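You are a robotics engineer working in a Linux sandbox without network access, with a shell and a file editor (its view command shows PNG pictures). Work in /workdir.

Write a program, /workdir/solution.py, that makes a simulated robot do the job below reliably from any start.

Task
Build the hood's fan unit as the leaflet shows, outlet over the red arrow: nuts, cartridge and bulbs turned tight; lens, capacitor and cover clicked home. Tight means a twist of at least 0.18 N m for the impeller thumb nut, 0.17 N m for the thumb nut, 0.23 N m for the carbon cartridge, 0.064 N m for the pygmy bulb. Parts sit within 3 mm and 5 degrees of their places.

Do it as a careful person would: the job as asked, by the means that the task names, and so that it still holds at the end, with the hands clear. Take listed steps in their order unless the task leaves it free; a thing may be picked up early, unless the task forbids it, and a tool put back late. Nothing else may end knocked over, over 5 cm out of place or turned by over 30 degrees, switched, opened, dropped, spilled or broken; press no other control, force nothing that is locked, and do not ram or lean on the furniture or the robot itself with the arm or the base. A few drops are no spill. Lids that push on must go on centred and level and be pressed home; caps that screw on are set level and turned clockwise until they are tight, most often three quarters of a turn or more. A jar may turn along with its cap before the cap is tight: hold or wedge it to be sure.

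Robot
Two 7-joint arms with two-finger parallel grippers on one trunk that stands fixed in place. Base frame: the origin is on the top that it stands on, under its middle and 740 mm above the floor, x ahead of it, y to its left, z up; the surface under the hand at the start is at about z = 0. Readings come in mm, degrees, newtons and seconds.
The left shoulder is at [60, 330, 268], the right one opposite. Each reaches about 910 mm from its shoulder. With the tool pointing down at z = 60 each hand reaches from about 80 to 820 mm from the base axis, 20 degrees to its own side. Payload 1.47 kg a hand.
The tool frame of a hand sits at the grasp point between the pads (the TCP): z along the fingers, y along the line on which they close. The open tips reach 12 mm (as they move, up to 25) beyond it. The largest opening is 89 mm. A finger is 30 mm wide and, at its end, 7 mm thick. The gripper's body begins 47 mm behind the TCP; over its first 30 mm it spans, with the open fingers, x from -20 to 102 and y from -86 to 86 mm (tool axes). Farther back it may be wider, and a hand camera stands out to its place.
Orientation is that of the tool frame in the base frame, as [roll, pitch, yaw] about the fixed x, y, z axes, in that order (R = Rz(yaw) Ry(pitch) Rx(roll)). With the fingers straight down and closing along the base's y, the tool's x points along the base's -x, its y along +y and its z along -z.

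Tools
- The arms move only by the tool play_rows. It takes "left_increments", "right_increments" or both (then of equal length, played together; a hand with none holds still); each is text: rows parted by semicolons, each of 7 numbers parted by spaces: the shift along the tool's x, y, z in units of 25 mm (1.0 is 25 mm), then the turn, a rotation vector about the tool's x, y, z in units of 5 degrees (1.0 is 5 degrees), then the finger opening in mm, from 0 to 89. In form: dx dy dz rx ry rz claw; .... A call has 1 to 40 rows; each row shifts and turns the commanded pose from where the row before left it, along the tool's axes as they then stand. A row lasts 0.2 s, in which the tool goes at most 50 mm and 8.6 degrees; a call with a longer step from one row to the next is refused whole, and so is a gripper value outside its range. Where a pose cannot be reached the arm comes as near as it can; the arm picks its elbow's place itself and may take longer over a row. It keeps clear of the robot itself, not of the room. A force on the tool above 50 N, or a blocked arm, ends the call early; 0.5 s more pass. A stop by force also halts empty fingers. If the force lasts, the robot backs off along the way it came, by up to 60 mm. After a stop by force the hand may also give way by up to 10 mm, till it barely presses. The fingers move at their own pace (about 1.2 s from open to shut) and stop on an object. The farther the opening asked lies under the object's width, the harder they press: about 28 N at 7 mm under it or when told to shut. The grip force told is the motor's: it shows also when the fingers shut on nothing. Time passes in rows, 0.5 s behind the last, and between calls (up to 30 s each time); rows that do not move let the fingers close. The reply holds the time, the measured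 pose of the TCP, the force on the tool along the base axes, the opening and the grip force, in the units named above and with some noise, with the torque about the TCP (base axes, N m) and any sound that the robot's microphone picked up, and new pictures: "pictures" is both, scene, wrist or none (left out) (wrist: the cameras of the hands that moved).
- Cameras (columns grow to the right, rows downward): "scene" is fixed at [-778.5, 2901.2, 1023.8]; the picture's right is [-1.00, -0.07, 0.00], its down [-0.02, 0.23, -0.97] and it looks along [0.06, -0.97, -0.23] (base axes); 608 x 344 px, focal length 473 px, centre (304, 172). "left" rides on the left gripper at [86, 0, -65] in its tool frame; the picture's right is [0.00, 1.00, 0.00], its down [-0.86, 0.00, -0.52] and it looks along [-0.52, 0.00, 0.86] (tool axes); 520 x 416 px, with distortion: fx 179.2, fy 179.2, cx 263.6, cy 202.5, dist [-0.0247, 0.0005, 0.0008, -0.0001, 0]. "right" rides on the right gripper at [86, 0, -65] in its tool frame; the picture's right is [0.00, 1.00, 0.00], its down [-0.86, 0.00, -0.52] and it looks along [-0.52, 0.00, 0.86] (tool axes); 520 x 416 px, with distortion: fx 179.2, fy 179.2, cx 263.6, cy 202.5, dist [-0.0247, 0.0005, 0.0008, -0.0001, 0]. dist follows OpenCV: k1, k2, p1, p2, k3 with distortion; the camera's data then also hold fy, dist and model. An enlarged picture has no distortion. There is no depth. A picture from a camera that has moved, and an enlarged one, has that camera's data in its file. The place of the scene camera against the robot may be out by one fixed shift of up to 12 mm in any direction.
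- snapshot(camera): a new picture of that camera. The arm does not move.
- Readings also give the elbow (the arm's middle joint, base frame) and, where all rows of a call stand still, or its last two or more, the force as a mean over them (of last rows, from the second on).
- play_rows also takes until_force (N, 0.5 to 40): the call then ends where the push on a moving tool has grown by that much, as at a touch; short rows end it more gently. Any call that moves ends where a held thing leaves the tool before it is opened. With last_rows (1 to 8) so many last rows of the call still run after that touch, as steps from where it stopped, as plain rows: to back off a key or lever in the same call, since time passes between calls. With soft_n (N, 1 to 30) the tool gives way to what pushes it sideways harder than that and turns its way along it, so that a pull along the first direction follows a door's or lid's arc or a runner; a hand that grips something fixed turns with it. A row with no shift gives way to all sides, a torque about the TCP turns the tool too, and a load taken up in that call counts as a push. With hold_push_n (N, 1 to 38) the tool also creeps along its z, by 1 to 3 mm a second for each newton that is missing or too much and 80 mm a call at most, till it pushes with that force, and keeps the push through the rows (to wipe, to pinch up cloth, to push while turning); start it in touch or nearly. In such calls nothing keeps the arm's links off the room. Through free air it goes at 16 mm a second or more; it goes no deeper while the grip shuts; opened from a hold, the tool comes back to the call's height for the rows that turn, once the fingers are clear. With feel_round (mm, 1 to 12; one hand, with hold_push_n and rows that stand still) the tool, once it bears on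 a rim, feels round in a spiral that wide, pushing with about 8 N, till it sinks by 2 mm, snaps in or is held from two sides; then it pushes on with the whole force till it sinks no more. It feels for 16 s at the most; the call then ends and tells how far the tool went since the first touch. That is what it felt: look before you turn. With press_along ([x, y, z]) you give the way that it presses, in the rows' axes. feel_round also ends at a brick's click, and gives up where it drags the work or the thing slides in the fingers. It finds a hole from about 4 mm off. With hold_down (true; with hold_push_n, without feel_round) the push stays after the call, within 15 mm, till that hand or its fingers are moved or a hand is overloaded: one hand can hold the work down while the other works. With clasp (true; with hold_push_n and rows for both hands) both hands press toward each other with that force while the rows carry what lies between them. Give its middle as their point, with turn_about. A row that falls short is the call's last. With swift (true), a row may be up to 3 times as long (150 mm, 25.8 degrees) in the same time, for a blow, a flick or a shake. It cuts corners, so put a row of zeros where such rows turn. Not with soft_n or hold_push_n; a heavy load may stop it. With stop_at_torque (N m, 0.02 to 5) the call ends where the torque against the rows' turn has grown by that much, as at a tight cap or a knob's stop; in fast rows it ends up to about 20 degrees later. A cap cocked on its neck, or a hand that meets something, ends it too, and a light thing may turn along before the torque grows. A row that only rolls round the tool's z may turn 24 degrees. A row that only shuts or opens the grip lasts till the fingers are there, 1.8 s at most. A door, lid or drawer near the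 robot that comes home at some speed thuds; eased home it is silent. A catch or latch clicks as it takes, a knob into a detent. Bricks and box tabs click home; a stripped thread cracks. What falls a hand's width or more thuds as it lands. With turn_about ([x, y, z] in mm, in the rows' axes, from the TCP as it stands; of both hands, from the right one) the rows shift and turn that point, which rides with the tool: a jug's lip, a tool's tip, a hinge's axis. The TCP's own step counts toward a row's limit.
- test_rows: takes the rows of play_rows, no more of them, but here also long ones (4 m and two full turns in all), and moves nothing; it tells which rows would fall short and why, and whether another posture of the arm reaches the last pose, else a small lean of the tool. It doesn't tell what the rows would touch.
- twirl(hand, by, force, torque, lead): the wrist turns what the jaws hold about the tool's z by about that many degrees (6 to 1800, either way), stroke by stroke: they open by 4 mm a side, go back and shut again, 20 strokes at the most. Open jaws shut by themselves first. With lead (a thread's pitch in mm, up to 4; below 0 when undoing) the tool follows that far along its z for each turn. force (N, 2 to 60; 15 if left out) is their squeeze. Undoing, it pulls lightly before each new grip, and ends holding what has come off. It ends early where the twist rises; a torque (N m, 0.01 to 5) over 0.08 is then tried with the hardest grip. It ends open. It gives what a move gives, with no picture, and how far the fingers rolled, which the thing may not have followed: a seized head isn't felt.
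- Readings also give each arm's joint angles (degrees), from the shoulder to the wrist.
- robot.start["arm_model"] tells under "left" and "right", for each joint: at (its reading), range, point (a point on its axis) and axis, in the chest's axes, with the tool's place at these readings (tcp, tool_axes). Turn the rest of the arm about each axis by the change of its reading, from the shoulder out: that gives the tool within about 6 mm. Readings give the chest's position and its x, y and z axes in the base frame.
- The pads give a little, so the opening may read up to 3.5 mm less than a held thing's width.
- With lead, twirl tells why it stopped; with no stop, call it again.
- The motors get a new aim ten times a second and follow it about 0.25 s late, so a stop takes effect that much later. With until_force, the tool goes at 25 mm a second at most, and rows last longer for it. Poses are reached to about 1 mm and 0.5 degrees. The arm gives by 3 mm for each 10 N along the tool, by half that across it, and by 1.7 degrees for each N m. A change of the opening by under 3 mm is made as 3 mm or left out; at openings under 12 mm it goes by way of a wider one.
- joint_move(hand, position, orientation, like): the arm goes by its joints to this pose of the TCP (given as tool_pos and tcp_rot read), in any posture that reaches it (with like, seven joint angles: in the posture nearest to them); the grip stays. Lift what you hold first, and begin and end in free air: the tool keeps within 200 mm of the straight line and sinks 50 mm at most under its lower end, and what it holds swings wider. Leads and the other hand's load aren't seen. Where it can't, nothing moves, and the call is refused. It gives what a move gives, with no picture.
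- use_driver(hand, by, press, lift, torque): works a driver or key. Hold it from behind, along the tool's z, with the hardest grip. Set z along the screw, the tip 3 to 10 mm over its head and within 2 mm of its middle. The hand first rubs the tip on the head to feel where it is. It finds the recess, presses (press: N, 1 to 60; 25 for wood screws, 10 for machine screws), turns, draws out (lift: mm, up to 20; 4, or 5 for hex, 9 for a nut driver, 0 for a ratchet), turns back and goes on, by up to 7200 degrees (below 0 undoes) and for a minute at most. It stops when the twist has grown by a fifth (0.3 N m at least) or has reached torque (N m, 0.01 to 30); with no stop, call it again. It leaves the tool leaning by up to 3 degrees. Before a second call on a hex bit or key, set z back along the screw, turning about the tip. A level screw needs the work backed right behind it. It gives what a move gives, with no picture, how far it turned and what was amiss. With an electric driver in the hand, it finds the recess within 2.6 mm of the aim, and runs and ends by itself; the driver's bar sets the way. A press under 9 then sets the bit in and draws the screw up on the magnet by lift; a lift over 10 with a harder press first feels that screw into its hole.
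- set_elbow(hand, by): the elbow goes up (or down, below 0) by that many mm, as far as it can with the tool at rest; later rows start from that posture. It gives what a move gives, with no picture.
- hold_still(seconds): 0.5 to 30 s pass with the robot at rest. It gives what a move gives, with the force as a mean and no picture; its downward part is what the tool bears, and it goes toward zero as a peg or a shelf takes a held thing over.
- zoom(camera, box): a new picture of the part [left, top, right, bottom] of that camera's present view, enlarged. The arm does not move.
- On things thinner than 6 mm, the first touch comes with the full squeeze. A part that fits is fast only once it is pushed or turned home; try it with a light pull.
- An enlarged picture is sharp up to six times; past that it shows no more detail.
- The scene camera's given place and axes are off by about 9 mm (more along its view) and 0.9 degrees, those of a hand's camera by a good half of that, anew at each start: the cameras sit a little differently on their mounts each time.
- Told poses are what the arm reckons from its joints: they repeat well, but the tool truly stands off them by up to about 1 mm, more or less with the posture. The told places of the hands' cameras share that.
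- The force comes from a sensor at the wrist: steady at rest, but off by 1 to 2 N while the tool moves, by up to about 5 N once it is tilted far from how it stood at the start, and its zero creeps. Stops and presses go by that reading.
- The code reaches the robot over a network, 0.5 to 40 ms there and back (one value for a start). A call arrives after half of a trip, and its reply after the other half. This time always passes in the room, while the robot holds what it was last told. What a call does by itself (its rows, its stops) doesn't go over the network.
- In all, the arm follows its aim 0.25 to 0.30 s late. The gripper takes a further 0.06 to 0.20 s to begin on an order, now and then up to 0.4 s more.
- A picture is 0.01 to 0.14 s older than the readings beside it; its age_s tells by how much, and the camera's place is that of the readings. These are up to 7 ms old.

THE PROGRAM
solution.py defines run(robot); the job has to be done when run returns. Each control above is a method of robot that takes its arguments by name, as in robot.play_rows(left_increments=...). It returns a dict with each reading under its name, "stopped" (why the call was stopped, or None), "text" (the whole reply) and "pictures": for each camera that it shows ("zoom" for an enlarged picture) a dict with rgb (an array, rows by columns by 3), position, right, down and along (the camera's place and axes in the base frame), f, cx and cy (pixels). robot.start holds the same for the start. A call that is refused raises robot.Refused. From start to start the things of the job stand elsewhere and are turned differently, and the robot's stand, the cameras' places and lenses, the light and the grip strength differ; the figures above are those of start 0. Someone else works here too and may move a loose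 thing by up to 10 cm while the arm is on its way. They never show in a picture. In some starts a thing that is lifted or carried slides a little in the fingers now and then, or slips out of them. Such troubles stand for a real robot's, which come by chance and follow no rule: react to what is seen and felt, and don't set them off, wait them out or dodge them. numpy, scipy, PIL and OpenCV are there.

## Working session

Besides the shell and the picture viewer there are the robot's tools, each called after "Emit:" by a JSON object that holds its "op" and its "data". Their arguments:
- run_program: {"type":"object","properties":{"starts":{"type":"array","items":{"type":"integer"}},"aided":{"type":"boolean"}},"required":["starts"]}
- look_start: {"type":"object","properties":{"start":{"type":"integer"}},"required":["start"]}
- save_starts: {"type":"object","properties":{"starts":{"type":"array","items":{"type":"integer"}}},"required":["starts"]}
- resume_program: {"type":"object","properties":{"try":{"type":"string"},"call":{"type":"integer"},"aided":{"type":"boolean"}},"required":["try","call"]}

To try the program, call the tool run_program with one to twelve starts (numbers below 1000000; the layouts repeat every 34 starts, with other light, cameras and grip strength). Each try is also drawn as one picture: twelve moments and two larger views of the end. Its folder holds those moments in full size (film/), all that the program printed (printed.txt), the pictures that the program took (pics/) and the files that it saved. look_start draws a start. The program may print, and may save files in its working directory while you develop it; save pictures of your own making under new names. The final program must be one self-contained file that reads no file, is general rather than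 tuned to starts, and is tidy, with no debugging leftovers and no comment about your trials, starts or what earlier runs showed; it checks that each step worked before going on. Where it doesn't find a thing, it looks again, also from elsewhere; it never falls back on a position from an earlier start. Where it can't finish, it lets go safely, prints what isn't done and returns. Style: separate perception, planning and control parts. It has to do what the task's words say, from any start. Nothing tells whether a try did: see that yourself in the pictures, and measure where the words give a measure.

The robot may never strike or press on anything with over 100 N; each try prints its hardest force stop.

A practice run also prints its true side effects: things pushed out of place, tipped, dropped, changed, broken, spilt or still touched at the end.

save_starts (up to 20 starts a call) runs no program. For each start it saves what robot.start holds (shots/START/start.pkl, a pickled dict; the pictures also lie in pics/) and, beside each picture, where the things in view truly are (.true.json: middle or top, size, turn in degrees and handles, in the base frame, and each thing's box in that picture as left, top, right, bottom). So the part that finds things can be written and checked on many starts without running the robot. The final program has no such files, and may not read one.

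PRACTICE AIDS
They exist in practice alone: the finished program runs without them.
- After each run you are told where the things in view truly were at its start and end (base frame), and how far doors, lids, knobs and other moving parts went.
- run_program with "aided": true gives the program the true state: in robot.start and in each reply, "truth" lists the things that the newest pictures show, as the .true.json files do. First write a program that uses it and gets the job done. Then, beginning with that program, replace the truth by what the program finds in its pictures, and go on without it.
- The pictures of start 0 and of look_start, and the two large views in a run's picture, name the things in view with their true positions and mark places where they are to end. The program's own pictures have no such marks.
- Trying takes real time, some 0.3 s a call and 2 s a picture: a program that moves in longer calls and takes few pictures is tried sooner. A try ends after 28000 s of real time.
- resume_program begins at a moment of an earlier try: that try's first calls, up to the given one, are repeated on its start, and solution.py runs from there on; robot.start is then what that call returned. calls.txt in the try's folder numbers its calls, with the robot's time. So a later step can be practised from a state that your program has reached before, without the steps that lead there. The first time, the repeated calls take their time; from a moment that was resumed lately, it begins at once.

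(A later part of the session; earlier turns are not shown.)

```bash
cd /workdir; cat src/f_control.py; sed -n 1,260p src/h_job.py
```

```text
# =============================================================================
# Control: one arm, its gripper and its camera
# =============================================================================

class Trouble(Exception):
    """A step did not go as it should."""


class Link:
    """The robot, with its latest readings."""

    def __init__(self, robot):
        self.robot, self.readings = robot, robot.start
        self.clicked = False   # whether a catch has been heard

    def call(self, tool, **arguments):
        try:
            reply = getattr(self.robot, tool)(**arguments)
        except self.robot.Refused as refusal:
            raise Trouble(f"{tool} was refused: {refusal}") from None
        if "left_tool_pos" in reply:
            self.readings = reply
            self.clicked |= any("snap" in line or "click" in line for line in reply["text"].splitlines() if "heard" in line)
        return reply


ROW_SHIFT, ROW_TURN, MOST_ROWS = 25.0, 5.0, 40


class Arm:
    def __init__(self, link, hand):
        self.link, self.hand = link, hand
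        start = link.readings
        chest = pose(start["chest position"], np.array(start["chest axes"]).T)
        self.kinematics = Kinematics(start["arm_model"][hand], chest)
        lens = start["pictures"][hand]
        self.focal, self.centre = lens["f"], np.array([lens["cx"], lens["cy"]])
        self.size = np.array(np.shape(lens["rgb"])[1::-1])
        self.eye, self.blinds = Eye(), []
        self.aim = self.tool        # the commanded pose
        self.grip = FULL_OPENING    # the commanded opening

    def reading(self, name):
        return np.array(self.link.readings[f"{self.hand}_{name}"], float)

    @property
    def tool(self):
        return pose(self.reading("tool_pos"), Rotation.from_euler("xyz", self.reading("tcp_rot"), True).as_matrix())

    @property
    def joints(self):
        return self.reading("joint angles")

    @property
    def width(self):
        return float(self.reading("width"))

    def rows(self, path, step, turn_step):
        """Rows along a path of poses, each at most `step` mm and `turn_step` degrees long."""
        knots = [self.aim, *path]
        turns = [rotation_vector(inverse(a) @ b) for a, b in zip(knots, knots[1:])]
        places = np.array([knot[:3, 3] for knot in knots])
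        lengths = np.maximum(np.linalg.norm(np.diff(places, axis=0), axis=1) / step,
                             np.linalg.norm(turns, axis=1) / turn_step)
        marks = np.r_[0, np.cumsum(lengths + 1e-6)]
        rows, before = [], self.aim
        for mark in np.linspace(0, marks[-1], int(marks[-1] - 1e-3) + 2)[1:]:
            i = min(np.searchsorted(marks, mark) - 1, len(turns) - 1)
            share = (mark - marks[i]) / (marks[i + 1] - marks[i])
            after = pose(places[i] + share * (places[i + 1] - places[i]),
                         (knots[i] @ twist(np.r_[0, 0, 0, share * turns[i]]))[:3, :3])
            change, before = inverse(before) @ after, after
            rows.append(np.r_[change[:3, 3] / ROW_SHIFT, rotation_vector(change) / ROW_TURN])
        return rows

    def increments(self, rows):
        text = ";".join(" ".join(f"{value:.6f}" for value in (*row, self.grip)) for row in rows)
        return {f"{self.hand}_increments": text}

    def play(self, rows, **options):
        """Play rows; returns the last reply."""
        for first in range(0, len(rows), MOST_ROWS):
            batch = rows[first:first + MOST_ROWS]
            reply = self.link.call("play_rows", **self.increments(batch), **options)
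            for row in batch:
                self.aim = self.aim @ twist(np.r_[row[:3] * ROW_SHIFT, row[3:] * ROW_TURN])
            if reply["stopped"] or "out of reach" in reply["text"] or "hold_push_n" in options:
                self.aim = self.tool
                break
        return reply

    def move(self, *path, step=42.0, turn_step=8.0, still=1, **options):
        return self.play(self.rows(path, step, turn_step) + [np.zeros(6)] * still, **options)

    def go(self, *path, **options):
        """A move through free air, which has to arrive."""
        reply = self.move(*path, **options)
        if reply["stopped"] or np.linalg.norm(self.tool[:3, 3] - path[-1][:3, 3]) > 6:
            raise Trouble(f"the {self.hand} arm did not get through: {reply['stopped'] or 'out of reach'}")

    def reaches(self, *path):
        stretch = 1 + len(self.rows(path, 42.0, 8.0)) // MOST_ROWS
        reply = self.link.call("test_rows", **self.increments(self.rows(path, 42.0 * stretch, 8.0 * stretch)))
        if "short by" in reply["text"]: log("test_rows", reply["text"][reply["text"].find("(row"):][:150])
        return "short by" not in reply["text"]

    def jump(self, tool, like=None):
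        """Go by the joints, into the easiest posture or one `like` another. Returns whether there was a way."""
        joints = self.kinematics.postures([tool], like)[0][0]
        angles = Rotation.from_matrix(tool[:3, :3]).as_euler("xyz", degrees=True)
        try:
            reply = self.link.call("joint_move", hand=self.hand, position=tool[:3, 3].tolist(),
                                   orientation=angles.tolist(), like=joints.tolist())
        except Trouble:
            return False
        self.aim = tool
        if reply["stopped"]:
            self.aim = self.tool
            raise Trouble(f"the {self.hand} arm was stopped: {reply['stopped']}")
        return True

    def settle(self, tool):
        """Come to a pose as closely as the arm's steps allow, unless something is felt in the way."""
        self.go(tool, step=5.0, until_force=7)
        for _ in range(2):
            error = tool[:3, 3] - self.tool[:3, 3]
            if np.abs(error[:2]).max() < 0.62 and abs(error[2]) < 0.9:
                break
            self.go(pose(np.where(np.abs(error) > 0.55, error, 0)) @ self.aim)
        self.aim = tool

        self.grip = float(np.clip(opening, 0, FULL_OPENING))
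        return self.play([np.zeros(6)] * 2)

    def holding(self):
        """Whether something keeps the fingers from the opening asked."""
        return self.width > self.grip + 1.5

    def twist(self):
        return self.reading("ft_torque")[2]

    def roll(self, angle, pitch=0.0, pace=23.5, still=0, **options):
        """Turn about the tool's z, following a thread of this pitch."""
        count = int(abs(angle) / pace) + 1
        row = np.r_[0, 0, pitch * angle / 360 / ROW_SHIFT, 0, 0, angle / ROW_TURN] / count
        return self.play([row] * count + [np.zeros(6)] * still, **options)

    def lower(self, height, force, step=2.5):
        """Go straight down to this height, or until the push has grown by `force`."""
        return self.move(shift(z=height - self.tool[2, 3]) @ self.aim, step=step, until_force=force, still=0)

    def feel_round(self, width):
        """Feel for a hole below what the hand holds."""
        down = -self.aim[2, :3]
        return self.play([np.zeros(6)] * 3, hold_push_n=8, feel_round=width, press_along=down.tolist())

    def picture(self, box):
        reply = self.link.call("zoom", camera=self.hand, box=[float(value) for value in box])
        hand = Thing(Part("hand", hand_shape(round(self.width))[1]), self.tool)
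        return Picture(reply["pictures"]["zoom"], self.eye, [hand, *self.blinds])

    def look_at(self, points, border=10.0):
        """An enlarged picture that takes in these points, and `border` mm around them."""
        local = apply(inverse(self.tool @ CAMERA @ self.eye.mount), points)
        depth = np.maximum(local[:, 2:], 30)
        slant = local[:, :2] / depth
        low = np.maximum(self.centre + self.focal * (slant - border / depth).min(0), 0)
        high = np.minimum(self.centre + self.focal * (slant + border / depth).max(0), self.size)
        half = self.size / 2 * np.clip(((high - low) / self.size).max(), 1 / 6, 1)
        middle = np.clip((low + high) / 2, half, self.size - half)
        return self.picture([*(middle - half), *(middle + half)])

    def tiles(self):
        """Four enlarged pictures of all that the camera sees ahead of the hand."""
        step = 0.32 * self.size
        corners = [np.array([self.centre[0] + i * step[0], j * step[1]]) for i in (-1, 0) for j in (0, 1)]
        return [self.picture([*corner, *(corner + step)]) for corner in corners]


# =============================================================================
# Control: getting about and looking round
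# =============================================================================

def log(*a):
    pass


PASSING_HEIGHT = 105.0   # of an empty hand, over the table
CARRYING_HEIGHT = 45.0   # of a part, so that it hasn't far to fall


class Pilot:
    """Moves one arm at a time, with the other parked."""

    def __init__(self, robot):
        self.link = Link(robot)
        self.arms = {hand: Arm(self.link, hand) for hand in HANDS}
        self.planner = Planner({hand: arm.kinematics for hand, arm in self.arms.items()})
        self.world = World(self.planner.fixtures)
        self.parked = set()
        for arm in self.arms.values():
            arm.blinds = self.planner.fixtures

    def carrying_height(self, thing, start, end):
        """How high to carry a thing: low, but above the loose parts near its way."""
        track = cKDTree(np.linspace(start[:2, 3], end[:2, 3], 20))
        near = [other for other in self.world.loose if other.part.grasps and other is not thing
                and track.query(other.middle[:2])[0] < other.part.shape.reach + thing.part.shape.reach + 110]
        return max([CARRYING_HEIGHT, *(other.surface()[:, 2].max() + 10 for other in near)])

    def glide(self, arm, tool, load=None, onward=()):
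        """Go by rows, if the present posture gets there and on through the poses `onward`. Returns whether it did."""
        body, height = hand_outline(round(arm.grip))[1], PASSING_HEIGHT
        if load:
            body = np.r_[body, apply(load.held, thinned(load.thing.part.shape.surface, 10))]
            height = self.carrying_height(load.thing, arm.aim, tool)
        path = self.planner.route(arm.hand, arm.aim, arm.joints, tool, body, height, self.world.room(load and load.thing))
        if path is None or not arm.reaches(*path, *onward):
            log("no glide", path is None)
            return False
        arm.go(*path, step=35 if load else 45)
        return True

    def rise(self, arm, load=None):
        above = self.planner.clear_above(arm.hand, arm.aim)
        if np.linalg.norm(above[:3, 3] - arm.aim[:3, 3]) > 20 and not self.glide(arm, above, load):
            arm.move(shift(z=above[2, 3] - arm.aim[2, 3]) @ arm.aim, above)

    def swing(self, arm, tool, like=None):
        """Go by the joints from one high pose to another."""
        side = SIDE[arm.hand]
        if not (arm.jump(tool, like) or any(arm.jump(shift(x, side * y, 340) @ downward(side * 45)) and arm.jump(tool, like)
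                                            for x, y in ((330, 560), (400, 200)))):
            raise Trouble(f"the {arm.hand} arm found no way")

    def travel(self, arm, tool, load=None, onward=()):
        """Take the hand to a pose from which it can go `onward`: directly, or else over everything."""
        if not self.glide(arm, tool, load, onward):
            self.rise(arm, load)
            self.swing(arm, self.planner.clear_above(arm.hand, tool), arm.kinematics.postures([tool, *onward])[0][-1])
            if not self.glide(arm, tool, load, onward):
                raise Trouble(f"the {arm.hand} arm found no way down")

    def park(self, arm):
        if arm.hand not in self.parked:
            self.rise(arm)
            self.swing(arm, parking(arm.hand))
            self.parked.add(arm.hand)

    def use(self, hand):
        """The arm of this hand, with the other out of its way."""
        for other in self.arms.values():
            if other.hand != hand:
                self.park(other)
        self.parked.discard(hand)
        return self.arms[hand]

    def survey(self, x, stops):
        """Pictures of the whole table."""
        pictures = []
        for hand, ys in stops.items():
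            arm = self.use(hand)
            arm.grip = FULL_OPENING
            self.rise(arm)
            self.swing(arm, viewpoint(hand, x, ys[0]))
            for y in ys:
                arm.go(viewpoint(hand, x, y))
                pictures += arm.tiles()
            arm.eye.learn_wood([picture for picture in pictures if picture.eye is arm.eye])
        return pictures

    def calibrate(self, hand):
        """Find how a camera sits on its mount, from views of the plate."""
        arm, plate = self.use(hand), self.world.plate
        sweep = self.planner.calibration_sweep(hand, plate, self.world.room())
        if sweep is None:
            raise Trouble(f"the {hand} hand can't get over the plate")
        views = [sweep.tool @ turn(Z, roll) for roll in np.linspace(max(sweep.first, -120), min(sweep.last, 120), 4)]
        self.travel(arm, shift(z=110) @ views[0])
        pictures = [arm.look_at(plate.surface())]
        for view in views:
            arm.go(view)
            pictures += arm.tiles()
        fit = fit_edges(pictures, [plate], plate.frame, [7, 7, 0.5, 0.1, 0.1, 2], (10, 10, 8, 8, *COARSE),
                        mount_freedom=np.array([5, 5, 5, 0.6, 0.6, 0.6]))
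        log("mount", hand, sweep.first, sweep.last, arm.eye.mount[:3, 3], rotation_vector(arm.eye.mount), fit.support)
        plate.frame = fit.motion @ plate.frame
        return fit.support > 0.5

    def take_stock(self):
        """Find the plate, calibrate the cameras on it, and find everything else."""
        pictures = []
        for x, stops in SURVEYS:
            pictures += self.survey(x, stops)
            if self.world.plate is None:
                self.world.find_plate(pictures)
                if self.world.plate and not all(self.calibrate(hand) for hand in HANDS):
                    self.world.plate = None
            if self.world.plate:
                self.world.review(pictures)
                if not any(part.grasps for part in self.world.missing()):
                    return
        if self.world.plate is None:
            raise Trouble("the plate wasn't found")

    def views(self, target, offsets, count):
        """Take a hand to the easiest few of the places at which its camera has these offsets from `target`."""
        for _, hand, tool in self.planner.lookouts(target, target + np.array(offsets), self.world.room())[:count]:
            arm = self.use(hand)
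            arm.grip = FULL_OPENING
            self.travel(arm, tool)
            yield arm

    def check_plate(self):
        offsets = [(*polar(130, angle), 400) for angle in range(0, 360, 60)]
        pictures = [picture for arm in self.views(self.world.plate.frame[:3, 3], offsets, 2) for picture in arm.tiles()]
        if pictures:
            self.world.follow_plate(pictures)

    def look_round(self, place, part, fallen):
        """Look afresh at the table round a place, and at all of it if that leaves the part missing."""
        offsets = [(*polar(110, angle), 370) for angle in range(0, 360, 72)]
        pictures = [picture for arm in self.views(place * [1, 1, 0], offsets, 3) for picture in arm.tiles()]
        if fallen:
            self.world.find_fallen(pictures, place, part)
        self.world.review(pictures, place)
        for x, stops in SURVEYS:
            if part in self.world.missing():
                self.world.review(self.survey(x, stops))

    def find_top(self, thing):
        """Look at the ends of a thing, and turn its pose over if its top is at the other one."""
        axis, evidence = thing.frame[:3, 2], 0.0
        angles = range(0, 360, 60) if abs(axis[2]) > 0.9 else heading(axis) + np.array([0, 180, 25, 205, -25, 155])
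        for arm in self.views(thing.middle, [(*polar(175, angle), 230) for angle in angles], 3):
            picture = arm.look_at(thing.surface(), 20)
            if self.world.confirm([picture], thing, 4, COARSE) is False:
                raise Trouble(f"the {thing.part.name} isn't where it was")
            evidence += uprightness(picture, thing, self.world.things(thing))
            log("ends", thing.part.name, end_hues(picture, thing, self.world.things(thing)), evidence)
            if abs(evidence) > 0.7:
                break
        if evidence < 0:
            thing.frame = thing.frame @ shift(z=thing.part.shape.high[2]) @ turn(X, 180)


# =============================================================================
# Control: the job
# =============================================================================

LOOK_HEIGHT = 85.0    # over a grasp
SEATED = 2.7          # how far above its seat a part may seem to be
PATIENCE = 8          # troubles in one step


@dataclass
class Load:
    """A part in a hand."""
    arm: Arm
    thing: Thing
    hold: Hold          # how and where it was taken
    held: np.ndarray    # the part in the tool frame

    def follow(self):
        self.thing.frame = self.arm.tool @ self.held

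    def tool_for(self, frame):
        return frame @ inverse(self.held)

    def check(self):
        if not self.arm.holding():
            raise Trouble(f"the {self.thing.part.name} slipped out")


class Handler:
    """Takes parts up, carries them and puts them where they belong."""

    def __init__(self, pilot):
        self.pilot, self.world, self.planner = pilot, pilot.world, pilot.planner
        self.arm, self.load = None, None
        self.target = None   # the pose at which the hand has its present task

    def reach(self, hand, tool, opening, height):
        """Take an empty hand to a height over a pose."""
        self.arm, self.target = self.pilot.use(hand), tool
        self.arm.grip = opening
        self.pilot.travel(self.arm, shift(z=height) @ tool, onward=[tool])

    def pick(self, thing, hold):
        grasp, part, thing.frame = hold.grasp, thing.part, hold.frame
        self.reach(hold.hand, hold.tool, grasp.opening, LOOK_HEIGHT)
        tips = apply(hold.tool, [0, 0, finger_reach(grasp.width)])[2]
        arm, hover = self.arm, min(thing.surface()[:, 2].max() - tips + 12, 55)
        for doubt, spreads in ((5, COARSE), (2, (3, 2, 1.5, *FINE))):
            if self.world.confirm([arm.look_at(thing.surface(), 2 * doubt + 6)], thing, doubt, spreads) is False:
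                self.target = None
                raise Trouble(f"the {part.name} isn't where it was")
            tool = thing.frame @ grasp.frame
            if self.world.room(thing).hand_gap(tool, grasp.opening) < -0.5:
                raise Trouble(f"there is no room round the {part.name}")
            if math.dist((shift(z=hover) @ tool)[:3, 3], arm.tool[:3, 3]) > 1.2:
                arm.settle(shift(z=hover) @ tool)
        arm.lower(tool[2, 3], 6, step=5)
        if arm.tool[2, 3] - tool[2, 3] > 3.5:
            raise Trouble(f"the fingers were stopped above the {part.name}")
        arm.set_grip(grasp.width - part.squeeze)
        log("gripped", arm.tool[:3, 3] - tool[:3, 3], arm.width, grasp.width, arm.reading("grasp_force"), arm.reading("ft_force"))
        if not arm.holding() or abs(arm.width - grasp.width) > 3.5:
            arm.set_grip(grasp.opening)
            raise Trouble(f"the fingers missed the {part.name}")
        self.world.confirm([arm.look_at(thing.surface(), 9)], thing, 1.5, (2, 1.5, *FINE))
        hold.frame = thing.frame
        self.load = Load(arm, thing, hold, inverse(arm.tool) @ thing.frame)
        stopped = arm.move(shift(z=30) @ arm.aim, step=5, until_force=11)["stopped"]
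        self.load.check()
        if stopped:
            arm.go(shift(z=tool[2, 3] - arm.aim[2, 3]) @ arm.aim, step=5)
            self.let_go()
            raise Trouble(f"the {part.name} doesn't come up")

    def carry(self, frame, height):
        """Take the part in the hand to a height over a pose. Returns a picture from which its hold is measured anew."""
        load, arm, thing = self.load, self.arm, self.load.thing
        self.target = load.tool_for(frame)
        self.pilot.travel(arm, shift(z=height) @ self.target, load, [self.target])
        load.check()
        load.follow()
        picture = arm.look_at(thing.surface(), 14)
        for freedom, spreads in (([0.7, 0.3, 1.5, 0.7, 2.5, 0.7], (3, 2.5, 2, 1.5, *FINE)),
                                 ([4, 0.4, 6, 1, 10, 1], (10, 8, *COARSE))):
            fit = fit_edges([picture], [thing], arm.tool, freedom, spreads, self.world.things(thing))
            change = inverse(arm.tool) @ fit.motion @ arm.tool  # log
            log("in hand", change[:3, 3], rotation_vector(change), fit.support, fit.points)
            if fit.support > 0.5:
                thing.frame = fit.motion @ thing.frame
                break
        load.held = inverse(arm.tool) @ thing.frame
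```

```bash
cd /workdir; sed -n 260,640p src/h_job.py
```

```text
        load.held = inverse(arm.tool) @ thing.frame
        return picture

    def let_go(self):
        self.arm.set_grip(self.load.hold.grasp.opening)
        self.load = None
        self.withdraw()

    def withdraw(self):
        """Raise the hand, after drawing it a little away from an arm's base if that is in its way."""
        aim = self.arm.aim
        away = unit(aim[:2, 3] - self.planner.nearest_base(aim[:2, 3]))
        paths = [(shift(*(gap * away)) @ aim, shift(*(gap * away), 60) @ aim) for gap in (0, 3, 12, 30)]
        self.arm.move(*next((path for path in paths if self.arm.reaches(*path)), paths[0]), step=20)

    def set_down(self, frame):
        self.carry(frame, 40)
        tool = self.load.tool_for(frame)
        self.arm.settle(shift(z=9) @ tool)
        self.arm.lower(tool[2, 3] - 5, 3, step=2)
        log("set down", self.arm.tool[2, 3] - tool[2, 3])
        if self.arm.tool[2, 3] - tool[2, 3] > 6:
            raise Trouble(f"something lies where the {self.load.thing.part.name} was to be set down")
        self.load.thing.frame = frame
        self.let_go()

    def slide_plate(self, hold, slide):
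        self.reach(hold.hand, hold.tool, hold.grasp.opening, LOOK_HEIGHT)
        arm, plate = self.arm, self.world.plate
        arm.settle(hold.tool)
        arm.set_grip(hold.grasp.width - PLATE.squeeze)
        for _ in range(2):   # the arm gives under the drag, so it falls short at first
            lag = (slide @ hold.tool - arm.tool)[:2, 3]
            arm.move(shift(*lag, 2) @ arm.aim, step=4, until_force=38, still=2)
            log("slid", (arm.tool - hold.tool)[:3, 3], slide[:2, 3], arm.reading("ft_force"), arm.width)
        arm.move(arm.tool, step=4)
        plate.frame = shift(*(arm.tool - hold.tool)[:2, 3]) @ plate.frame
        arm.set_grip(hold.grasp.opening)
        self.withdraw()

    def insert(self, seat, frame):
        """Put the part in the hand on its seat, spun like `frame`."""
        load, arm, plate = self.load, self.arm, self.world.plate
        spun = inverse(plate.frame) @ frame
        for width in (3, 5, 7):
            close = self.carry(plate.frame @ spun, seat.entry + 12)
            fit = fit_edges([close, arm.look_at(plate.surface(), 0)], self.world.assembly(), plate.frame,
                            [2, 2, 1, 0, 0, 0.8], (3, 2, 1.5, *FINE), [load.thing])
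            log("plate", apply(fit.motion, frame[:3, 3]) - frame[:3, 3], rotation_vector(fit.motion), fit.support, fit.points)
            if fit.support < 0.4:
                raise Trouble("the plate isn't where it was")
            plate.frame = fit.motion @ plate.frame
            tool = load.tool_for(plate.frame @ spun)
            arm.settle(shift(z=seat.entry + 4) @ tool)
            for force, feeling_above in ((3, np.inf), (8, seat.entry - 3.5), (8, 0)):
                if arm.tool[2, 3] - tool[2, 3] > feeling_above:
                    arm.feel_round(width)
                arm.lower(tool[2, 3] - 3, force)
                log("pushed", force, arm.tool[:3, 3] - tool[:3, 3], arm.reading("ft_force"))
                load.check()
                if arm.tool[2, 3] - tool[2, 3] < seat.gap:
                    load.follow()
                    return
            arm.go(shift(z=seat.entry + 12 + tool[2, 3] - arm.aim[2, 3]) @ arm.aim, step=8)
        raise Trouble(f"the {seat.part.name} doesn't go in")

    def press(self, thing, seat):
        """Press on a part with the fingertips, and again harder if it should have clicked and hasn't."""
        top = thing.part.shape.high[2]
        holds = self.planner.holds(pressing(top), ROUND, self.world.plate.frame @ seat.frame, self.world.room(thing))
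        if not holds:
            raise Trouble(f"there is no room to press on the {thing.part.name}")
        hold = min(holds.values(), key=lambda hold: hold.cost + HANDOVER_COST * (hold.hand != self.arm.hand))
        self.reach(hold.hand, hold.tool, hold.grasp.opening, seat.gap + 22)
        self.arm.set_grip(hold.grasp.opening)
        self.arm.settle(shift(z=seat.gap + 10) @ hold.tool)
        for force in (seat.push, 1.3 * seat.push):
            reply = self.arm.lower(hold.tool[2, 3] - 3 - force / 2.2, force, step=2)  # keep
            log("pressed", force, self.arm.tool[:3, 3] - hold.tool[:3, 3], self.arm.reading("ft_force"), bool(reply["stopped"]))
            if self.arm.link.clicked or not seat.clicks:
                break
        self.arm.move(shift(z=25) @ self.arm.aim, step=12)
        self.arm.grip = FULL_OPENING / 2
        self.withdraw()

    def make_safe(self):
        """After a trouble: put down what is held, or forget what has been lost, and draw the hand back."""
        load = self.load
        if load and self.arm.holding():
            self.withdraw()
            self.set_down(self.planner.resting_place(load.thing.part, load.hold, self.world.room(load.thing)))
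        elif self.target is not None:
            if load:
                load.follow()
                self.world.loose.remove(load.thing)
                self.load = None
            self.withdraw()
        self.target = None


class Turning:
    """Turns the part in the hand down its thread, stroke by stroke."""

    def __init__(self, handler, seat, thing):
        self.handler, self.thread, self.thing = handler, seat.thread, thing
        self.grasp, self.goal = seat.part.grasps[0], handler.world.plate.frame @ seat.frame
        self.thing.frame = pose(self.thing.frame[:3, 3]) @ turn(Z, heading(self.thing.frame[:2, 0]))
        sweeps = [handler.planner.sweep(hand, self.goal @ self.grasp.frame, self.grasp.width + SLACK,
                                        handler.world.room(self.thing), 40) for hand in HANDS]
        if not any(sweeps):
            raise Trouble(f"there is no room to turn the {seat.part.name}")
        self.sweep = min(filter(None, sweeps), key=lambda sweep: sweep.cost + HANDOVER_COST * (sweep.hand != self.arm.hand))
        self.zeros = []   # the twist that the wrist reads with nothing to turn
        log("sweep", self.sweep.hand, self.sweep.first, self.sweep.last, self.sweep.cost)

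    @property
    def arm(self):
        return self.handler.arm

    @property
    def roll(self):
        return self.sweep.roll(self.arm.aim)

    def measure(self):
        """See how far the part has gone down."""
        thing = self.thing
        fit = fit_edges([self.arm.look_at(thing.surface(), 12)], [thing], thing.frame, [0.4, 0.4, 3, 0, 0, 0],
                        (3, 2, 1.5, *FINE), self.handler.world.things(thing))
        log("measured", fit.support, fit.points)
        if fit.support > 0.33:
            thing.frame = fit.motion @ thing.frame

    def next_grip(self):
        """The pose from which the longest stroke can be made."""
        sweep, symmetry = self.sweep, self.thing.part.symmetry
        ahead = (sweep.roll(self.thing.frame @ self.grasp.frame) - sweep.first) % (360 / len(symmetry))
        tool = pose(self.thing.frame[:3, 3] - self.goal[:3, 3]) @ sweep.tool
        return tool @ turn(Z, sweep.first + (0 if symmetry is ROUND else ahead))

    def grip(self):
        self.zeros.append(self.arm.twist())
        self.arm.set_grip(self.grasp.width - self.thing.part.squeeze)
        if not self.arm.holding():
            raise Trouble(f"the {self.thing.part.name} isn't on its thread")

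    def take_hold(self):
        """Keep the present hold if it serves for turning; else take the part anew, from straight above."""
        handler, sweep = self.handler, self.sweep
        if handler.load:
            if sweep.hand == self.arm.hand and self.arm.aim[2, 2] < -0.99 and sweep.first <= self.roll <= sweep.last:
                handler.load = None
                self.zeros.append(self.arm.twist())
                return
            handler.let_go()
        handler.reach(sweep.hand, self.next_grip(), self.grasp.opening, 45)
        self.measure()
        self.arm.settle(shift(z=35) @ self.next_grip())
        self.arm.lower(self.next_grip()[2, 3], 6, step=5)
        self.grip()

    def wind_back(self):
        self.arm.set_grip(self.grasp.width + SLACK)
        if self.thing.part.symmetry is not ROUND:
            self.arm.go(shift(z=25) @ self.arm.aim)
        self.measure()
        self.arm.roll(self.sweep.roll(self.next_grip()) - self.roll)
        self.arm.go(self.next_grip(), step=5, until_force=7)
        self.grip()
        log("stroke", self.thing.frame[:3, 3] - self.goal[:3, 3], self.arm.width, self.zeros[-1])

    def is_tight(self, twists):
        """Whether these twists, one for each small step, show the thread's end: by their peak or by slipping fingers."""
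        over = np.array(twists) - self.thread.twist
        return bool(over[-1] > 0.16 or min(over[-2:]) > 0.06 or len(over) > 15 and np.median(over[-12:]) > 0.01)

    def tighten(self):
        """Returns whether the part got tight."""
        thread, twists, snug = self.thread, [0.0], False
        self.take_hold()
        try:
            for _ in range(90):
                if self.sweep.last - self.roll < 8:
                    self.wind_back()
                start = self.roll
                if snug:
                    self.arm.roll(thread.step, still=2)
                    twists.append(self.arm.twist() - np.median(self.zeros))
                    snug = len(twists) < 4 or max(twists[-3:]) > 0.035 + 0.1 * thread.twist
                else:
                    reply = self.arm.roll(self.sweep.last - start, thread.pitch, thread.pace, stop_at_torque=thread.snug)
                    snug, twists = bool(reply["stopped"]), [0.0]
                log("turned", self.sweep.roll(self.arm.tool) - start, snug, twists[-1], self.arm.reading("ft_force"))
                self.thing.frame = self.thing.frame @ turn(Z, start - self.roll)
                if self.is_tight(twists):
                    return True
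            return False
        finally:
            self.arm.set_grip(self.grasp.width + SLACK)
            self.handler.withdraw()


class Step:
    """One step of the leaflet."""

    def __init__(self, handler, seat):
        self.handler, self.seat = handler, seat
        self.pilot, self.world, self.planner = handler.pilot, handler.world, handler.planner
        self.thing = None        # the part that is being worked on
        self.oriented = []       # things whose ends have been told apart
        self.at_plate = False    # whether a hand has worked at the plate since that was last checked
        self.entered = False     # whether the part is on its guide
        self.tries = 0           # to make it fast, since it was put there
        self.fast = False
        self.troubles = 0

    @property
    def goal(self):
        return self.world.plate.frame @ self.seat.frame

    @property
    def height(self):
        return self.thing.frame[2, 3] - self.goal[2, 3]

    def choose(self):
        """The nearest part that can be taken, with its next pick and place."""
        part = self.seat.part
        things = [thing for thing in self.world.loose if thing.part is part]
        for self.thing in sorted(things, key=lambda thing: math.dist(thing.middle, self.goal[:3, 3])):
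            if part.ends_alike and self.thing not in self.oriented:
                self.pilot.find_top(self.thing)
                self.oriented.append(self.thing)
            plan = self.planner.transfer(self.thing, self.goal, self.seat.entry + 15, self.world.room(self.thing))
            if plan:
                return plan
        raise Trouble(f"there is no way to take the {part.name}" if things else f"the {part.name} wasn't found")

    def bring(self):
        """Take a part one move on toward its seat."""
        taking, placing, final = self.choose()
        log("==", self.seat.name, taking.hand, (self.seat.part.grasps + self.seat.part.last_resorts).index(taking.grasp), taking.cost, placing.cost, final)
        self.handler.pick(self.thing, taking)
        self.entered, self.fast, self.tries = False, False, 0
        if final:
            self.at_plate, self.pilot.link.clicked = True, False
            self.handler.insert(self.seat, placing.frame)
            self.entered = True
        else:
            self.handler.set_down(placing.frame)

    def fasten(self):
        """Turn or press the part home, as far as it needs that."""
        seat, link = self.seat, self.pilot.link
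        self.at_plate, self.tries = True, self.tries + 1
        if seat.thread:
            self.fast = Turning(self.handler, seat, self.thing).tighten()
            return
        if self.handler.load:
            self.handler.let_go()
        if seat.push and (self.tries > 1 or (not link.clicked if seat.clicks else self.height > 1.8)):
            self.handler.press(self.thing, seat)
        self.fast = link.clicked or not seat.clicks

    def is_home(self, arms):
        """Whether the part is fast, and these arms' cameras see it on its seat."""
        body = self.seat.part.shape.surface
        guide = np.r_[apply(self.goal, body), apply(self.goal, body) + min(self.seat.entry, 25) * Z]
        pictures = [arm.look_at(guide, 10) for arm in arms]
        seen = pictures and self.world.find_on_guide(pictures, self.thing, self.seat)
        log("fitted", self.seat.name, self.fast, seen, self.thing.frame[:3, 3] - self.goal[:3, 3])
        return bool(seen and self.fast and self.height < SEATED * (1 if self.tries < 2 else 1.7)), seen

    def advance(self):
        """Do what comes next. Returns whether the step is done."""
        most_tries = 2 if self.seat.thread or self.seat.push else 1
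        if not self.entered or self.tries >= most_tries or self.height > self.seat.gap + 1:
            self.bring()
        if not self.entered:
            return False
        self.fasten()
        if not self.is_home([self.handler.arm])[0]:
            raise Trouble(f"the {self.seat.part.name} isn't home")
        return True

    def recover(self):
        """Find out afresh how things stand. Returns whether the step is done after all."""
        self.entered &= not (self.handler.load and self.handler.arm.holding())
        self.handler.make_safe()
        if self.at_plate:
            self.pilot.check_plate()
            self.at_plate = False
        if self.entered and self.thing in self.world.loose:
            offsets = [(*polar(100, angle), 200) for angle in range(0, 360, 45)]
            home, seen = self.is_home(self.pilot.views(apply(self.goal, self.seat.part.shape.middle), offsets, 2))
            if seen:
                return home
            self.world.loose.remove(self.thing)
        self.entered = False
        if self.troubles > 2 and self.thing in self.world.loose:
            self.world.loose.remove(self.thing)
        fallen = self.thing is not None and self.thing not in self.world.loose
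        self.pilot.look_round((self.thing or self.world.plate).middle, self.seat.part, fallen)
        return False

    def run(self):
        unsure = False
        for _ in range(4 * PATIENCE):
            try:
                done, unsure = self.recover() if unsure else self.advance(), False
            except Trouble as trouble:
                print(f"{self.seat.name}: {trouble}")
                done, unsure, self.troubles = False, True, self.troubles + 1
                if self.handler.target is not None:
                    self.planner.setbacks.append((self.handler.arm.hand, self.handler.target))
            if not unsure:
                self.handler.target = None
            if done:
                self.world.mount(self.thing, self.seat)
                return
            if self.troubles == PATIENCE:
                break
        raise Trouble(f"the {self.seat.name} couldn't be fitted")


class Job:
    def __init__(self, robot):
        self.pilot = Pilot(robot)
        self.handler = Handler(self.pilot)
        self.world, self.planner = self.pilot.world, self.pilot.planner

    def make_room(self):
        """Draw the plate a little way off if it stands too near an arm's base to be worked on."""
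        plate = self.world.plate
        plan = self.planner.is_cramped(plate.frame) and self.planner.plate_shift(plate, self.world.room(plate))
        if plan:
            try:
                self.handler.slide_plate(*plan)
            except Trouble as trouble:
                print(f"While making room: {trouble}")
                self.handler.make_safe()
            self.pilot.check_plate()

    def fit(self, seat):
        Step(self.handler, seat).run()

    def finish(self):
        """Leave the hands empty and clear of the work."""
        parking_moves = [partial(self.pilot.park, arm) for arm in self.pilot.arms.values()]
        for move in [self.handler.make_safe] * 2 + parking_moves:
            try:
                move()
            except Trouble as trouble:
                print(f"While clearing away: {trouble}")

    def run(self):
        try:
            self.pilot.take_stock()
            self.make_room()
            for seat in STEPS:
                self.fit(seat)
        except Trouble as trouble:
            print(f"Giving up: {trouble}")
        self.finish()
        undone = [seat.name for seat in STEPS if seat not in self.world.mounted]
        print("Not done: " + ", ".join(undone) if undone else "The fan unit is built.")


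def run(robot):
    Job(robot).run()
```

```bash
cd /workdir; cat dev/dbg.py; cat dev/drop.py; cat dev/off.py; cat dev/devsolution.py; cat dev/build.py; cat dev/ed.py; ls dev; ls runs/037_start*/fall_* runs/038_start*/ | head -80
```

```text
import os
os.environ['OMP_NUM_THREADS']='1'
import sol, pickle, time, resource, traceback
from devtruth import *
np.set_printoptions(precision=2,suppress=True,linewidth=200)
N=[0]; CALLS=[0]; CLOCK=[0]; T0=time.time()
def log(*a):
    print('[%d %.0f]'%(CALLS[0],CLOCK[0]),*[round(float(x),3) if isinstance(x,(float,np.floating)) else x for x in a],flush=True)
sol.log=log
_fit=sol.fit_edges
def draw(p,things,others,motion):
    im=(255*(p.rgb[...,::-1]/255.)**0.7).astype(np.uint8).copy()
    pts,_=sol.visible_edges(p,[Thing(t.part,motion@t.frame) for t in things],others)
    for u,v in p.project(pts)[0]: im[int(v+.5),int(u+.5)]=(0,255,0)
    return im[::-1,::-1]
def fit(pictures,things,pivot,freedom,spreads=FINE,others=(),**k):
    f=_fit(pictures,things,pivot,freedom,spreads,others,**k)
    if SAVE[0] and len(pictures)<=2 and spreads is not SEARCH:
        for p in pictures:
            N[0]+=1; cv2.imwrite('f_c%04d_%03d_%s.jpg'%(CALLS[0],N[0],things[0].part.name.replace(' ','')),draw(p,things,others,f.motion),[1,88])
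    return f
SAVE=[True]
sol.fit_edges=fit
_call=sol.Link.call
def call(self,tool,**k):
    CALLS[0]+=1
    try: r=_call(self,tool,**k)
    except sol.Trouble as e:
        CALLS[0]-=1; log("REFUSED",str(e)[:200]); raise
    CLOCK[0]=r.get('clock',CLOCK[0])
    if r.get('truth'): self.truth=r['truth']
    h=[x for x in r['text'].split('\n') if 'heard' in x]
    if h: log('HEARD',h)
    s=r.get('stopped')
    if s and 'as much as was asked' not in s and 'torque' not in s and 'twist' not in s: log('STOPPED',s)
    return r
sol.Link.call=call
def extra(r): return [x for x in r['text'].split('\n') if not x.startswith(('left_','right_','chest','clock','truth'))]
def _ids():
    d={'P'+k:v for k,v in vars(sol).items() if isinstance(v,sol.Part)}; d['ROUND']=sol.ROUND
    d.update({'S'+s.name:s for s in sol.STEPS})
    for k,p in list(d.items()):
        if isinstance(p,sol.Part): d.update({k+'g%d'%i:g for i,g in enumerate(p.grasps+p.last_resorts)})
    return d
def link(job): return job.pilot.link
def save(job):
    L=link(job); ids={id(v):k for k,v in _ids().items()}; ids[id(L.robot)]='robot'
    class P(pickle.Pickler):
        def persistent_id(self,o): return ids.get(id(o))
    r=L.readings; L.readings={k:v for k,v in r.items() if k!='pictures'}
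    P(open('state_%d.pkl'%CALLS[0],'wb')).dump(job); L.readings=r
def restore(robot,run,call):
    import glob
    ids=_ids(); ids['robot']=robot
    class U(pickle.Unpickler):
        def persistent_load(self,k): return ids[k]
    CALLS[0]=call
    return U(open('/workdir/runs/%s/state_%d.pkl'%(run,call),'rb')).load()
def show(arm,tag,r=None):
    log(tag,'t',arm.link.readings['clock'],arm.tool[:3,3],'yaw',heading(arm.tool[:2,0]),'F',arm.reading('ft_force'),'T',arm.link.readings[arm.hand+'_ft_torque'],'w',arm.width,arm.reading('grasp_force'),'j7',arm.joints[6],*(extra(r) if r else []))
def snap(arm,points,border,name):
    p=arm.look_at(points,border); cv2.imwrite('s_c%d_%s.jpg'%(CALLS[0],name),(255*(p.rgb[::-1,::-1,::-1]/255.)**0.7).astype(np.uint8)); return p
_jfit=sol.Job.fit
UNTIL=[None]
class Enough(Exception): pass
def jfit(self,seat):
    if seat in self.world.mounted: return
    if seat.name==UNTIL[0]: raise Enough()
    save(self); log('#### SAVED before',seat.name,'real %.0f cpu %.0f mem %d'%(time.time()-T0,time.process_time(),resource.getrusage(0).ru_maxrss/1024))
    return _jfit(self,seat)
sol.Job.fit=jfit
def full(robot,until=None):
    UNTIL[0]=until
    try: sol.run(robot)
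    except Enough: pass
    except Exception: print(traceback.format_exc())
    log('END real %.0f cpu %.0f mem %d'%(time.time()-T0,time.process_time(),resource.getrusage(0).ru_maxrss/1024))
def resume(robot,run,call,until=None):
    UNTIL[0]=until
    job=restore(robot,run,call); job.pilot.take_stock=lambda:None
    _s=save
    try:
        sol.Pilot.take_stock=lambda self:None; sol.Job.make_room=lambda self:None; del job.pilot.take_stock
        job.run()
    except Enough: pass
    except Exception: print(traceback.format_exc())
    log('END real %.0f cpu %.0f mem %d'%(time.time()-T0,time.process_time(),resource.getrusage(0).ru_maxrss/1024))
"""practice only: let parts fall on purpose, to exercise the recovery"""
from dbg import *
import dbg, random
CFG={'seats':None,'frac':(0.45,1.0),'cur':None,'done':set()}
_go=sol.Arm.go
def go(self,*path,**k):
    seat=CFG['cur']
    if k.get('step')==35 and len(path)>3 and seat and seat.name not in CFG['done'] and (CFG['seats'] is None or seat.name in CFG['seats']) and CFG['step'].at_plate:
        CFG['done'].add(seat.name)
        rows=self.rows(path,35,8.0); marks=np.cumsum([np.linalg.norm((self.aim[:3,:3]@r[:3])[:2]) for r in rows])*25
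        back=CFG['rng'].uniform(*CFG['back'])
        pos=[]; a=self.aim
        for r in rows: a=a@twist(np.r_[r[:3]*25,r[3:]*5]); pos.append(a[:2,3])
        d=np.linalg.norm(np.array(pos)-pos[-1],axis=1)
        n=max(2,int(np.argmax(d<back+60)))
        grip=self.grip; txt=[]
        rows=(rows+[np.zeros(6)]*3)[:n+5]
        if n>34: self.play(rows[:n-30]); rows=rows[n-30:]; n=30
        for i,r in enumerate(rows): txt.append(' '.join('%.6f'%v for v in (*r,grip if i<n else min(self.width+5,89))))
        self.link.call('play_rows',**{self.hand+'_increments':';'.join(txt)})
        self.aim=self.tool; self.set_grip(grip)
        log('DROPPED',seat.name,self.tool[:3,3],'holding',self.holding())
        raise Trouble('dropped on purpose')
    return _go(self,*path,**k)
sol.Arm.go=go
_init=sol.Step.__init__
def init(self,handler,seat): _init(self,handler,seat); CFG['cur']=seat; CFG['step']=self
sol.Step.__init__=init
_ff=sol.World.find_fallen
def ff(self,pictures,place,part):
    L=CFG['step'].pilot.link; name=[k for k,v in NAMES.items() if v is part][0]
    tr=sorted([t for t in TRUTH.values() if t['name']==name],key=lambda t:math.dist(t['centre'][:2],place[:2]))[:1]
    log('TRUTH',[(t['centre'],t['yaw'],t['tilt'],t['foot_top_z']) for t in tr],'hand',place)
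    ids={id(v):k for k,v in dbg._ids().items()}
    class P(pickle.Pickler):
        def persistent_id(self,o): return ids.get(id(o))
    P(open('fall_%d.pkl'%CALLS[0],'wb')).dump((self,pictures,place,part,tr))
    t0=time.process_time(); S=SAVE[0]; SAVE[0]=False
    _ff(self,pictures,place,part); SAVE[0]=S
    TRUTH.clear()
    log('search took',time.process_time()-t0)
sol.World.find_fallen=ff
TRUTH={}
_call=sol.Link.call
def call(self,tool,**k):
    r=_call(self,tool,**k)
    t=r.get('truth')
    if t and tool=='zoom':
        for x in (t['things'] if isinstance(t,dict) else t): TRUTH[x['name'],*x['centre']]=x
    elif tool=='play_rows' and any(a.holding() for a in CFG['step'].pilot.arms.values()) if CFG.get('step') else False: TRUTH.clear()
    return r
sol.Link.call=call
_jf=sol.Job.fit
def jf(self,seat):
    if CFG.get('skip') and seat.name in CFG['skip']: return
    try: _jf(self,seat)
    except Trouble as e:
        log('SKIPPED',seat.name,e)
        try: self.handler.make_safe()
        except Trouble: pass
sol.Job.fit=jf
def dropping(robot,seats=None,back=(0,170),until=None,skip=(),patience=4):
    CFG.update(seats=seats,back=back,skip=skip,rng=random.Random(int(abs(robot.start['pictures']['left']['f'])*1000)))
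    sol.PATIENCE=patience
    full(robot,until)
"""offline helpers: load pictures of a run with the saved state"""
import dbg,sol,json,glob,os,re
from dbg import *
dbg.SAVE[0]=False
def state(run,call=None):
    calls=sorted(int(re.findall(r'(\d+).pkl',f)[0]) for f in glob.glob('/workdir/runs/%s/state_*.pkl'%run))
    c=max(x for x in calls if call is None or x<=call)
    return dbg.restore(None,run,c)
def pic(run,n,job,hand):
    b='/workdir/runs/%s/pics/%03d_zoom'%(run,n)
    d=json.load(open(b+'.json')); d['rgb']=cv2.imread(b+'.png')[...,::-1].copy()
    return Picture(d,job.pilot.arms[hand].eye,list(job.planner.fixtures))
def nums(run): return sorted(int(os.path.basename(f).split('_')[0]) for f in glob.glob('/workdir/runs/%s/pics/*_zoom.json'%run))
def near(run,point,dist):
    out=[]
    for n in nums(run):
        d=json.load(open('/workdir/runs/%s/pics/%03d_zoom.json'%(run,n)))
        v=np.array(point)-d['position']
        if np.linalg.norm(v)<dist:
            l=np.array([d['right'],d['down'],d['along']])@v
            u=l[:2]/l[2]*d['f']+[d['cx'],d['cy']]
            if l[2]>0 and 100<u[0]<420 and 80<u[1]<340: out.append(n)
    return out
import sys
sys.path.insert(0,'/workdir/dev')
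from dbg import *
def run(robot):
    full(robot)
import glob,sys,re,ast
s=''.join(open(f).read() for f in sorted(glob.glob('/workdir/src/?_*.py')))
open('/workdir/dev/sol.py','w').write(s)
def strip(s):
    s=s.replace('def log(*a):\n    pass\n\n\n','')
    out=[]
    for line in s.split('\n'):
        if re.match(r'\s*(if .*: )?log\(',line) or line.endswith('# log'): continue
        out.append(re.sub(r'\b\w+ = (.*?)  # keep$',r'\1',line))
    s='\n'.join(out); ast.parse(s); assert not re.search(r'(?<![\w.])log\(',s)
    return s
t=strip(s); open('/workdir/dev/final.py','w').write(t)
if 'final' in sys.argv: open('/workdir/solution.py','w').write(t)
class F:
    def __init__(s,p): s.p='/workdir/'+p; s.s=open(s.p).read()
    def __enter__(s): return s
    def __exit__(s,t,*a):
        if t is None: open(s.p,'w').write(s.s)
    def rep(s,a,b):
        assert s.s.count(a)==1,(s.s.count(a),a)
        s.s=s.s.replace(a,b)
    def cut(s,a,b,new):
        assert s.s.count(a)==1,(s.s.count(a),a)
        i=s.s.index(a); j=s.s.index(b,i) if b else len(s.s); s.s=s.s[:i]+new+s.s[j:]
__pycache__
build.py
cal0.pkl
cams.py
data.py
dbg.py
devsolution.py
devtruth.py
drop.py
ed.py
final.py
lib0.py
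m2.py
m3.py
m_cal.py
m_parts.py
m_plate.py
met.py
mont.py
off.py
pr.sh
sh.py
slides.py
sol.py
t_a.py
t_b.py
t_chart.py
t_col.py
t_cov.py
t_cr.py
t_det.py
t_kin.py
t_over.py
t_plan.py
t_probe.py
t_sum.py
t_x.py
tab.py
tab.txt
truth.py
tw.py
undef.py
runs/037_start4/fall_1057.pkl
runs/037_start4/fall_1099.pkl
runs/037_start4/fall_1153.pkl
runs/037_start4/fall_1214.pkl
runs/037_start4/fall_1340.pkl
runs/037_start4/fall_1404.pkl
runs/037_start4/fall_145.pkl
runs/037_start4/fall_1463.pkl
runs/037_start4/fall_1608.pkl
runs/037_start4/fall_222.pkl
runs/037_start4/fall_266.pkl
runs/037_start4/fall_322.pkl
runs/037_start4/fall_382.pkl
runs/037_start4/fall_446.pkl
runs/037_start4/fall_517.pkl
runs/037_start4/fall_566.pkl
runs/037_start4/fall_628.pkl
runs/037_start4/fall_676.pkl
runs/037_start4/fall_757.pkl
runs/037_start4/fall_798.pkl
runs/037_start4/fall_849.pkl
runs/037_start4/fall_989.pkl
runs/037_start6/fall_1017.pkl
runs/037_start6/fall_1097.pkl
runs/037_start6/fall_1232.pkl
runs/037_start6/fall_1282.pkl
runs/037_start6/fall_1318.pkl
runs/037_start6/fall_1403.pkl
runs/037_start6/fall_1464.pkl
runs/037_start6/fall_1557.pkl
runs/037_start6/fall_1674.pkl
runs/037_start6/fall_174.pkl
runs/037_start6/fall_1753.pkl
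runs/037_start6/fall_1851.pkl
runs/037_start6/fall_1948.pkl
runs/037_start6/fall_2030.pkl
runs/037_start6/fall_2179.pkl
runs/037_start6/fall_2218.pkl
runs/037_start6/fall_249.pkl
runs/037_start6/fall_332.pkl
runs/037_start6/fall_383.pkl
runs/037_start6/fall_459.pkl
runs/037_start6/fall_494.pkl
runs/037_start6/fall_569.pkl
runs/037_start6/fall_653.pkl
runs/037_start6/fall_736.pkl
runs/037_start6/fall_813.pkl
runs/037_start6/fall_851.pkl
runs/037_start6/fall_903.pkl
runs/037_start6/fall_972.pkl
runs/037_start8/fall_1070.pkl
runs/037_start8/fall_1168.pkl
runs/037_start8/fall_1204.pkl
runs/037_start8/fall_1279.pkl
runs/037_start8/fall_142.pkl
runs/037_start8/fall_1446.pkl
runs/037_start8/fall_1497.pkl
runs/037_start8/fall_1540.pkl
runs/037_start8/fall_1653.pkl
runs/037_start8/fall_1710.pkl
runs/037_start8/fall_1833.pkl
runs/037_start8/fall_193.pkl
runs/037_start8/fall_1961.pkl
runs/037_start8/fall_2056.pkl
runs/037_start8/fall_2151.pkl
runs/037_start8/fall_2307.pkl
runs/037_start8/fall_2402.pkl
runs/037_start8/fall_2425.pkl
runs/037_start8/fall_2546.pkl
runs/037_start8/fall_293.pkl
runs/037_start8/fall_322.pkl
runs/037_start8/fall_378.pkl
runs/037_start8/fall_430.pkl
runs/037_start8/fall_501.pkl
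runs/037_start8/fall_571.pkl
runs/037_start8/fall_639.pkl
runs/037_start8/fall_681.pkl
runs/037_start8/fall_763.pkl
runs/037_start8/fall_818.pkl
runs/037_start8/fall_902.pkl
```

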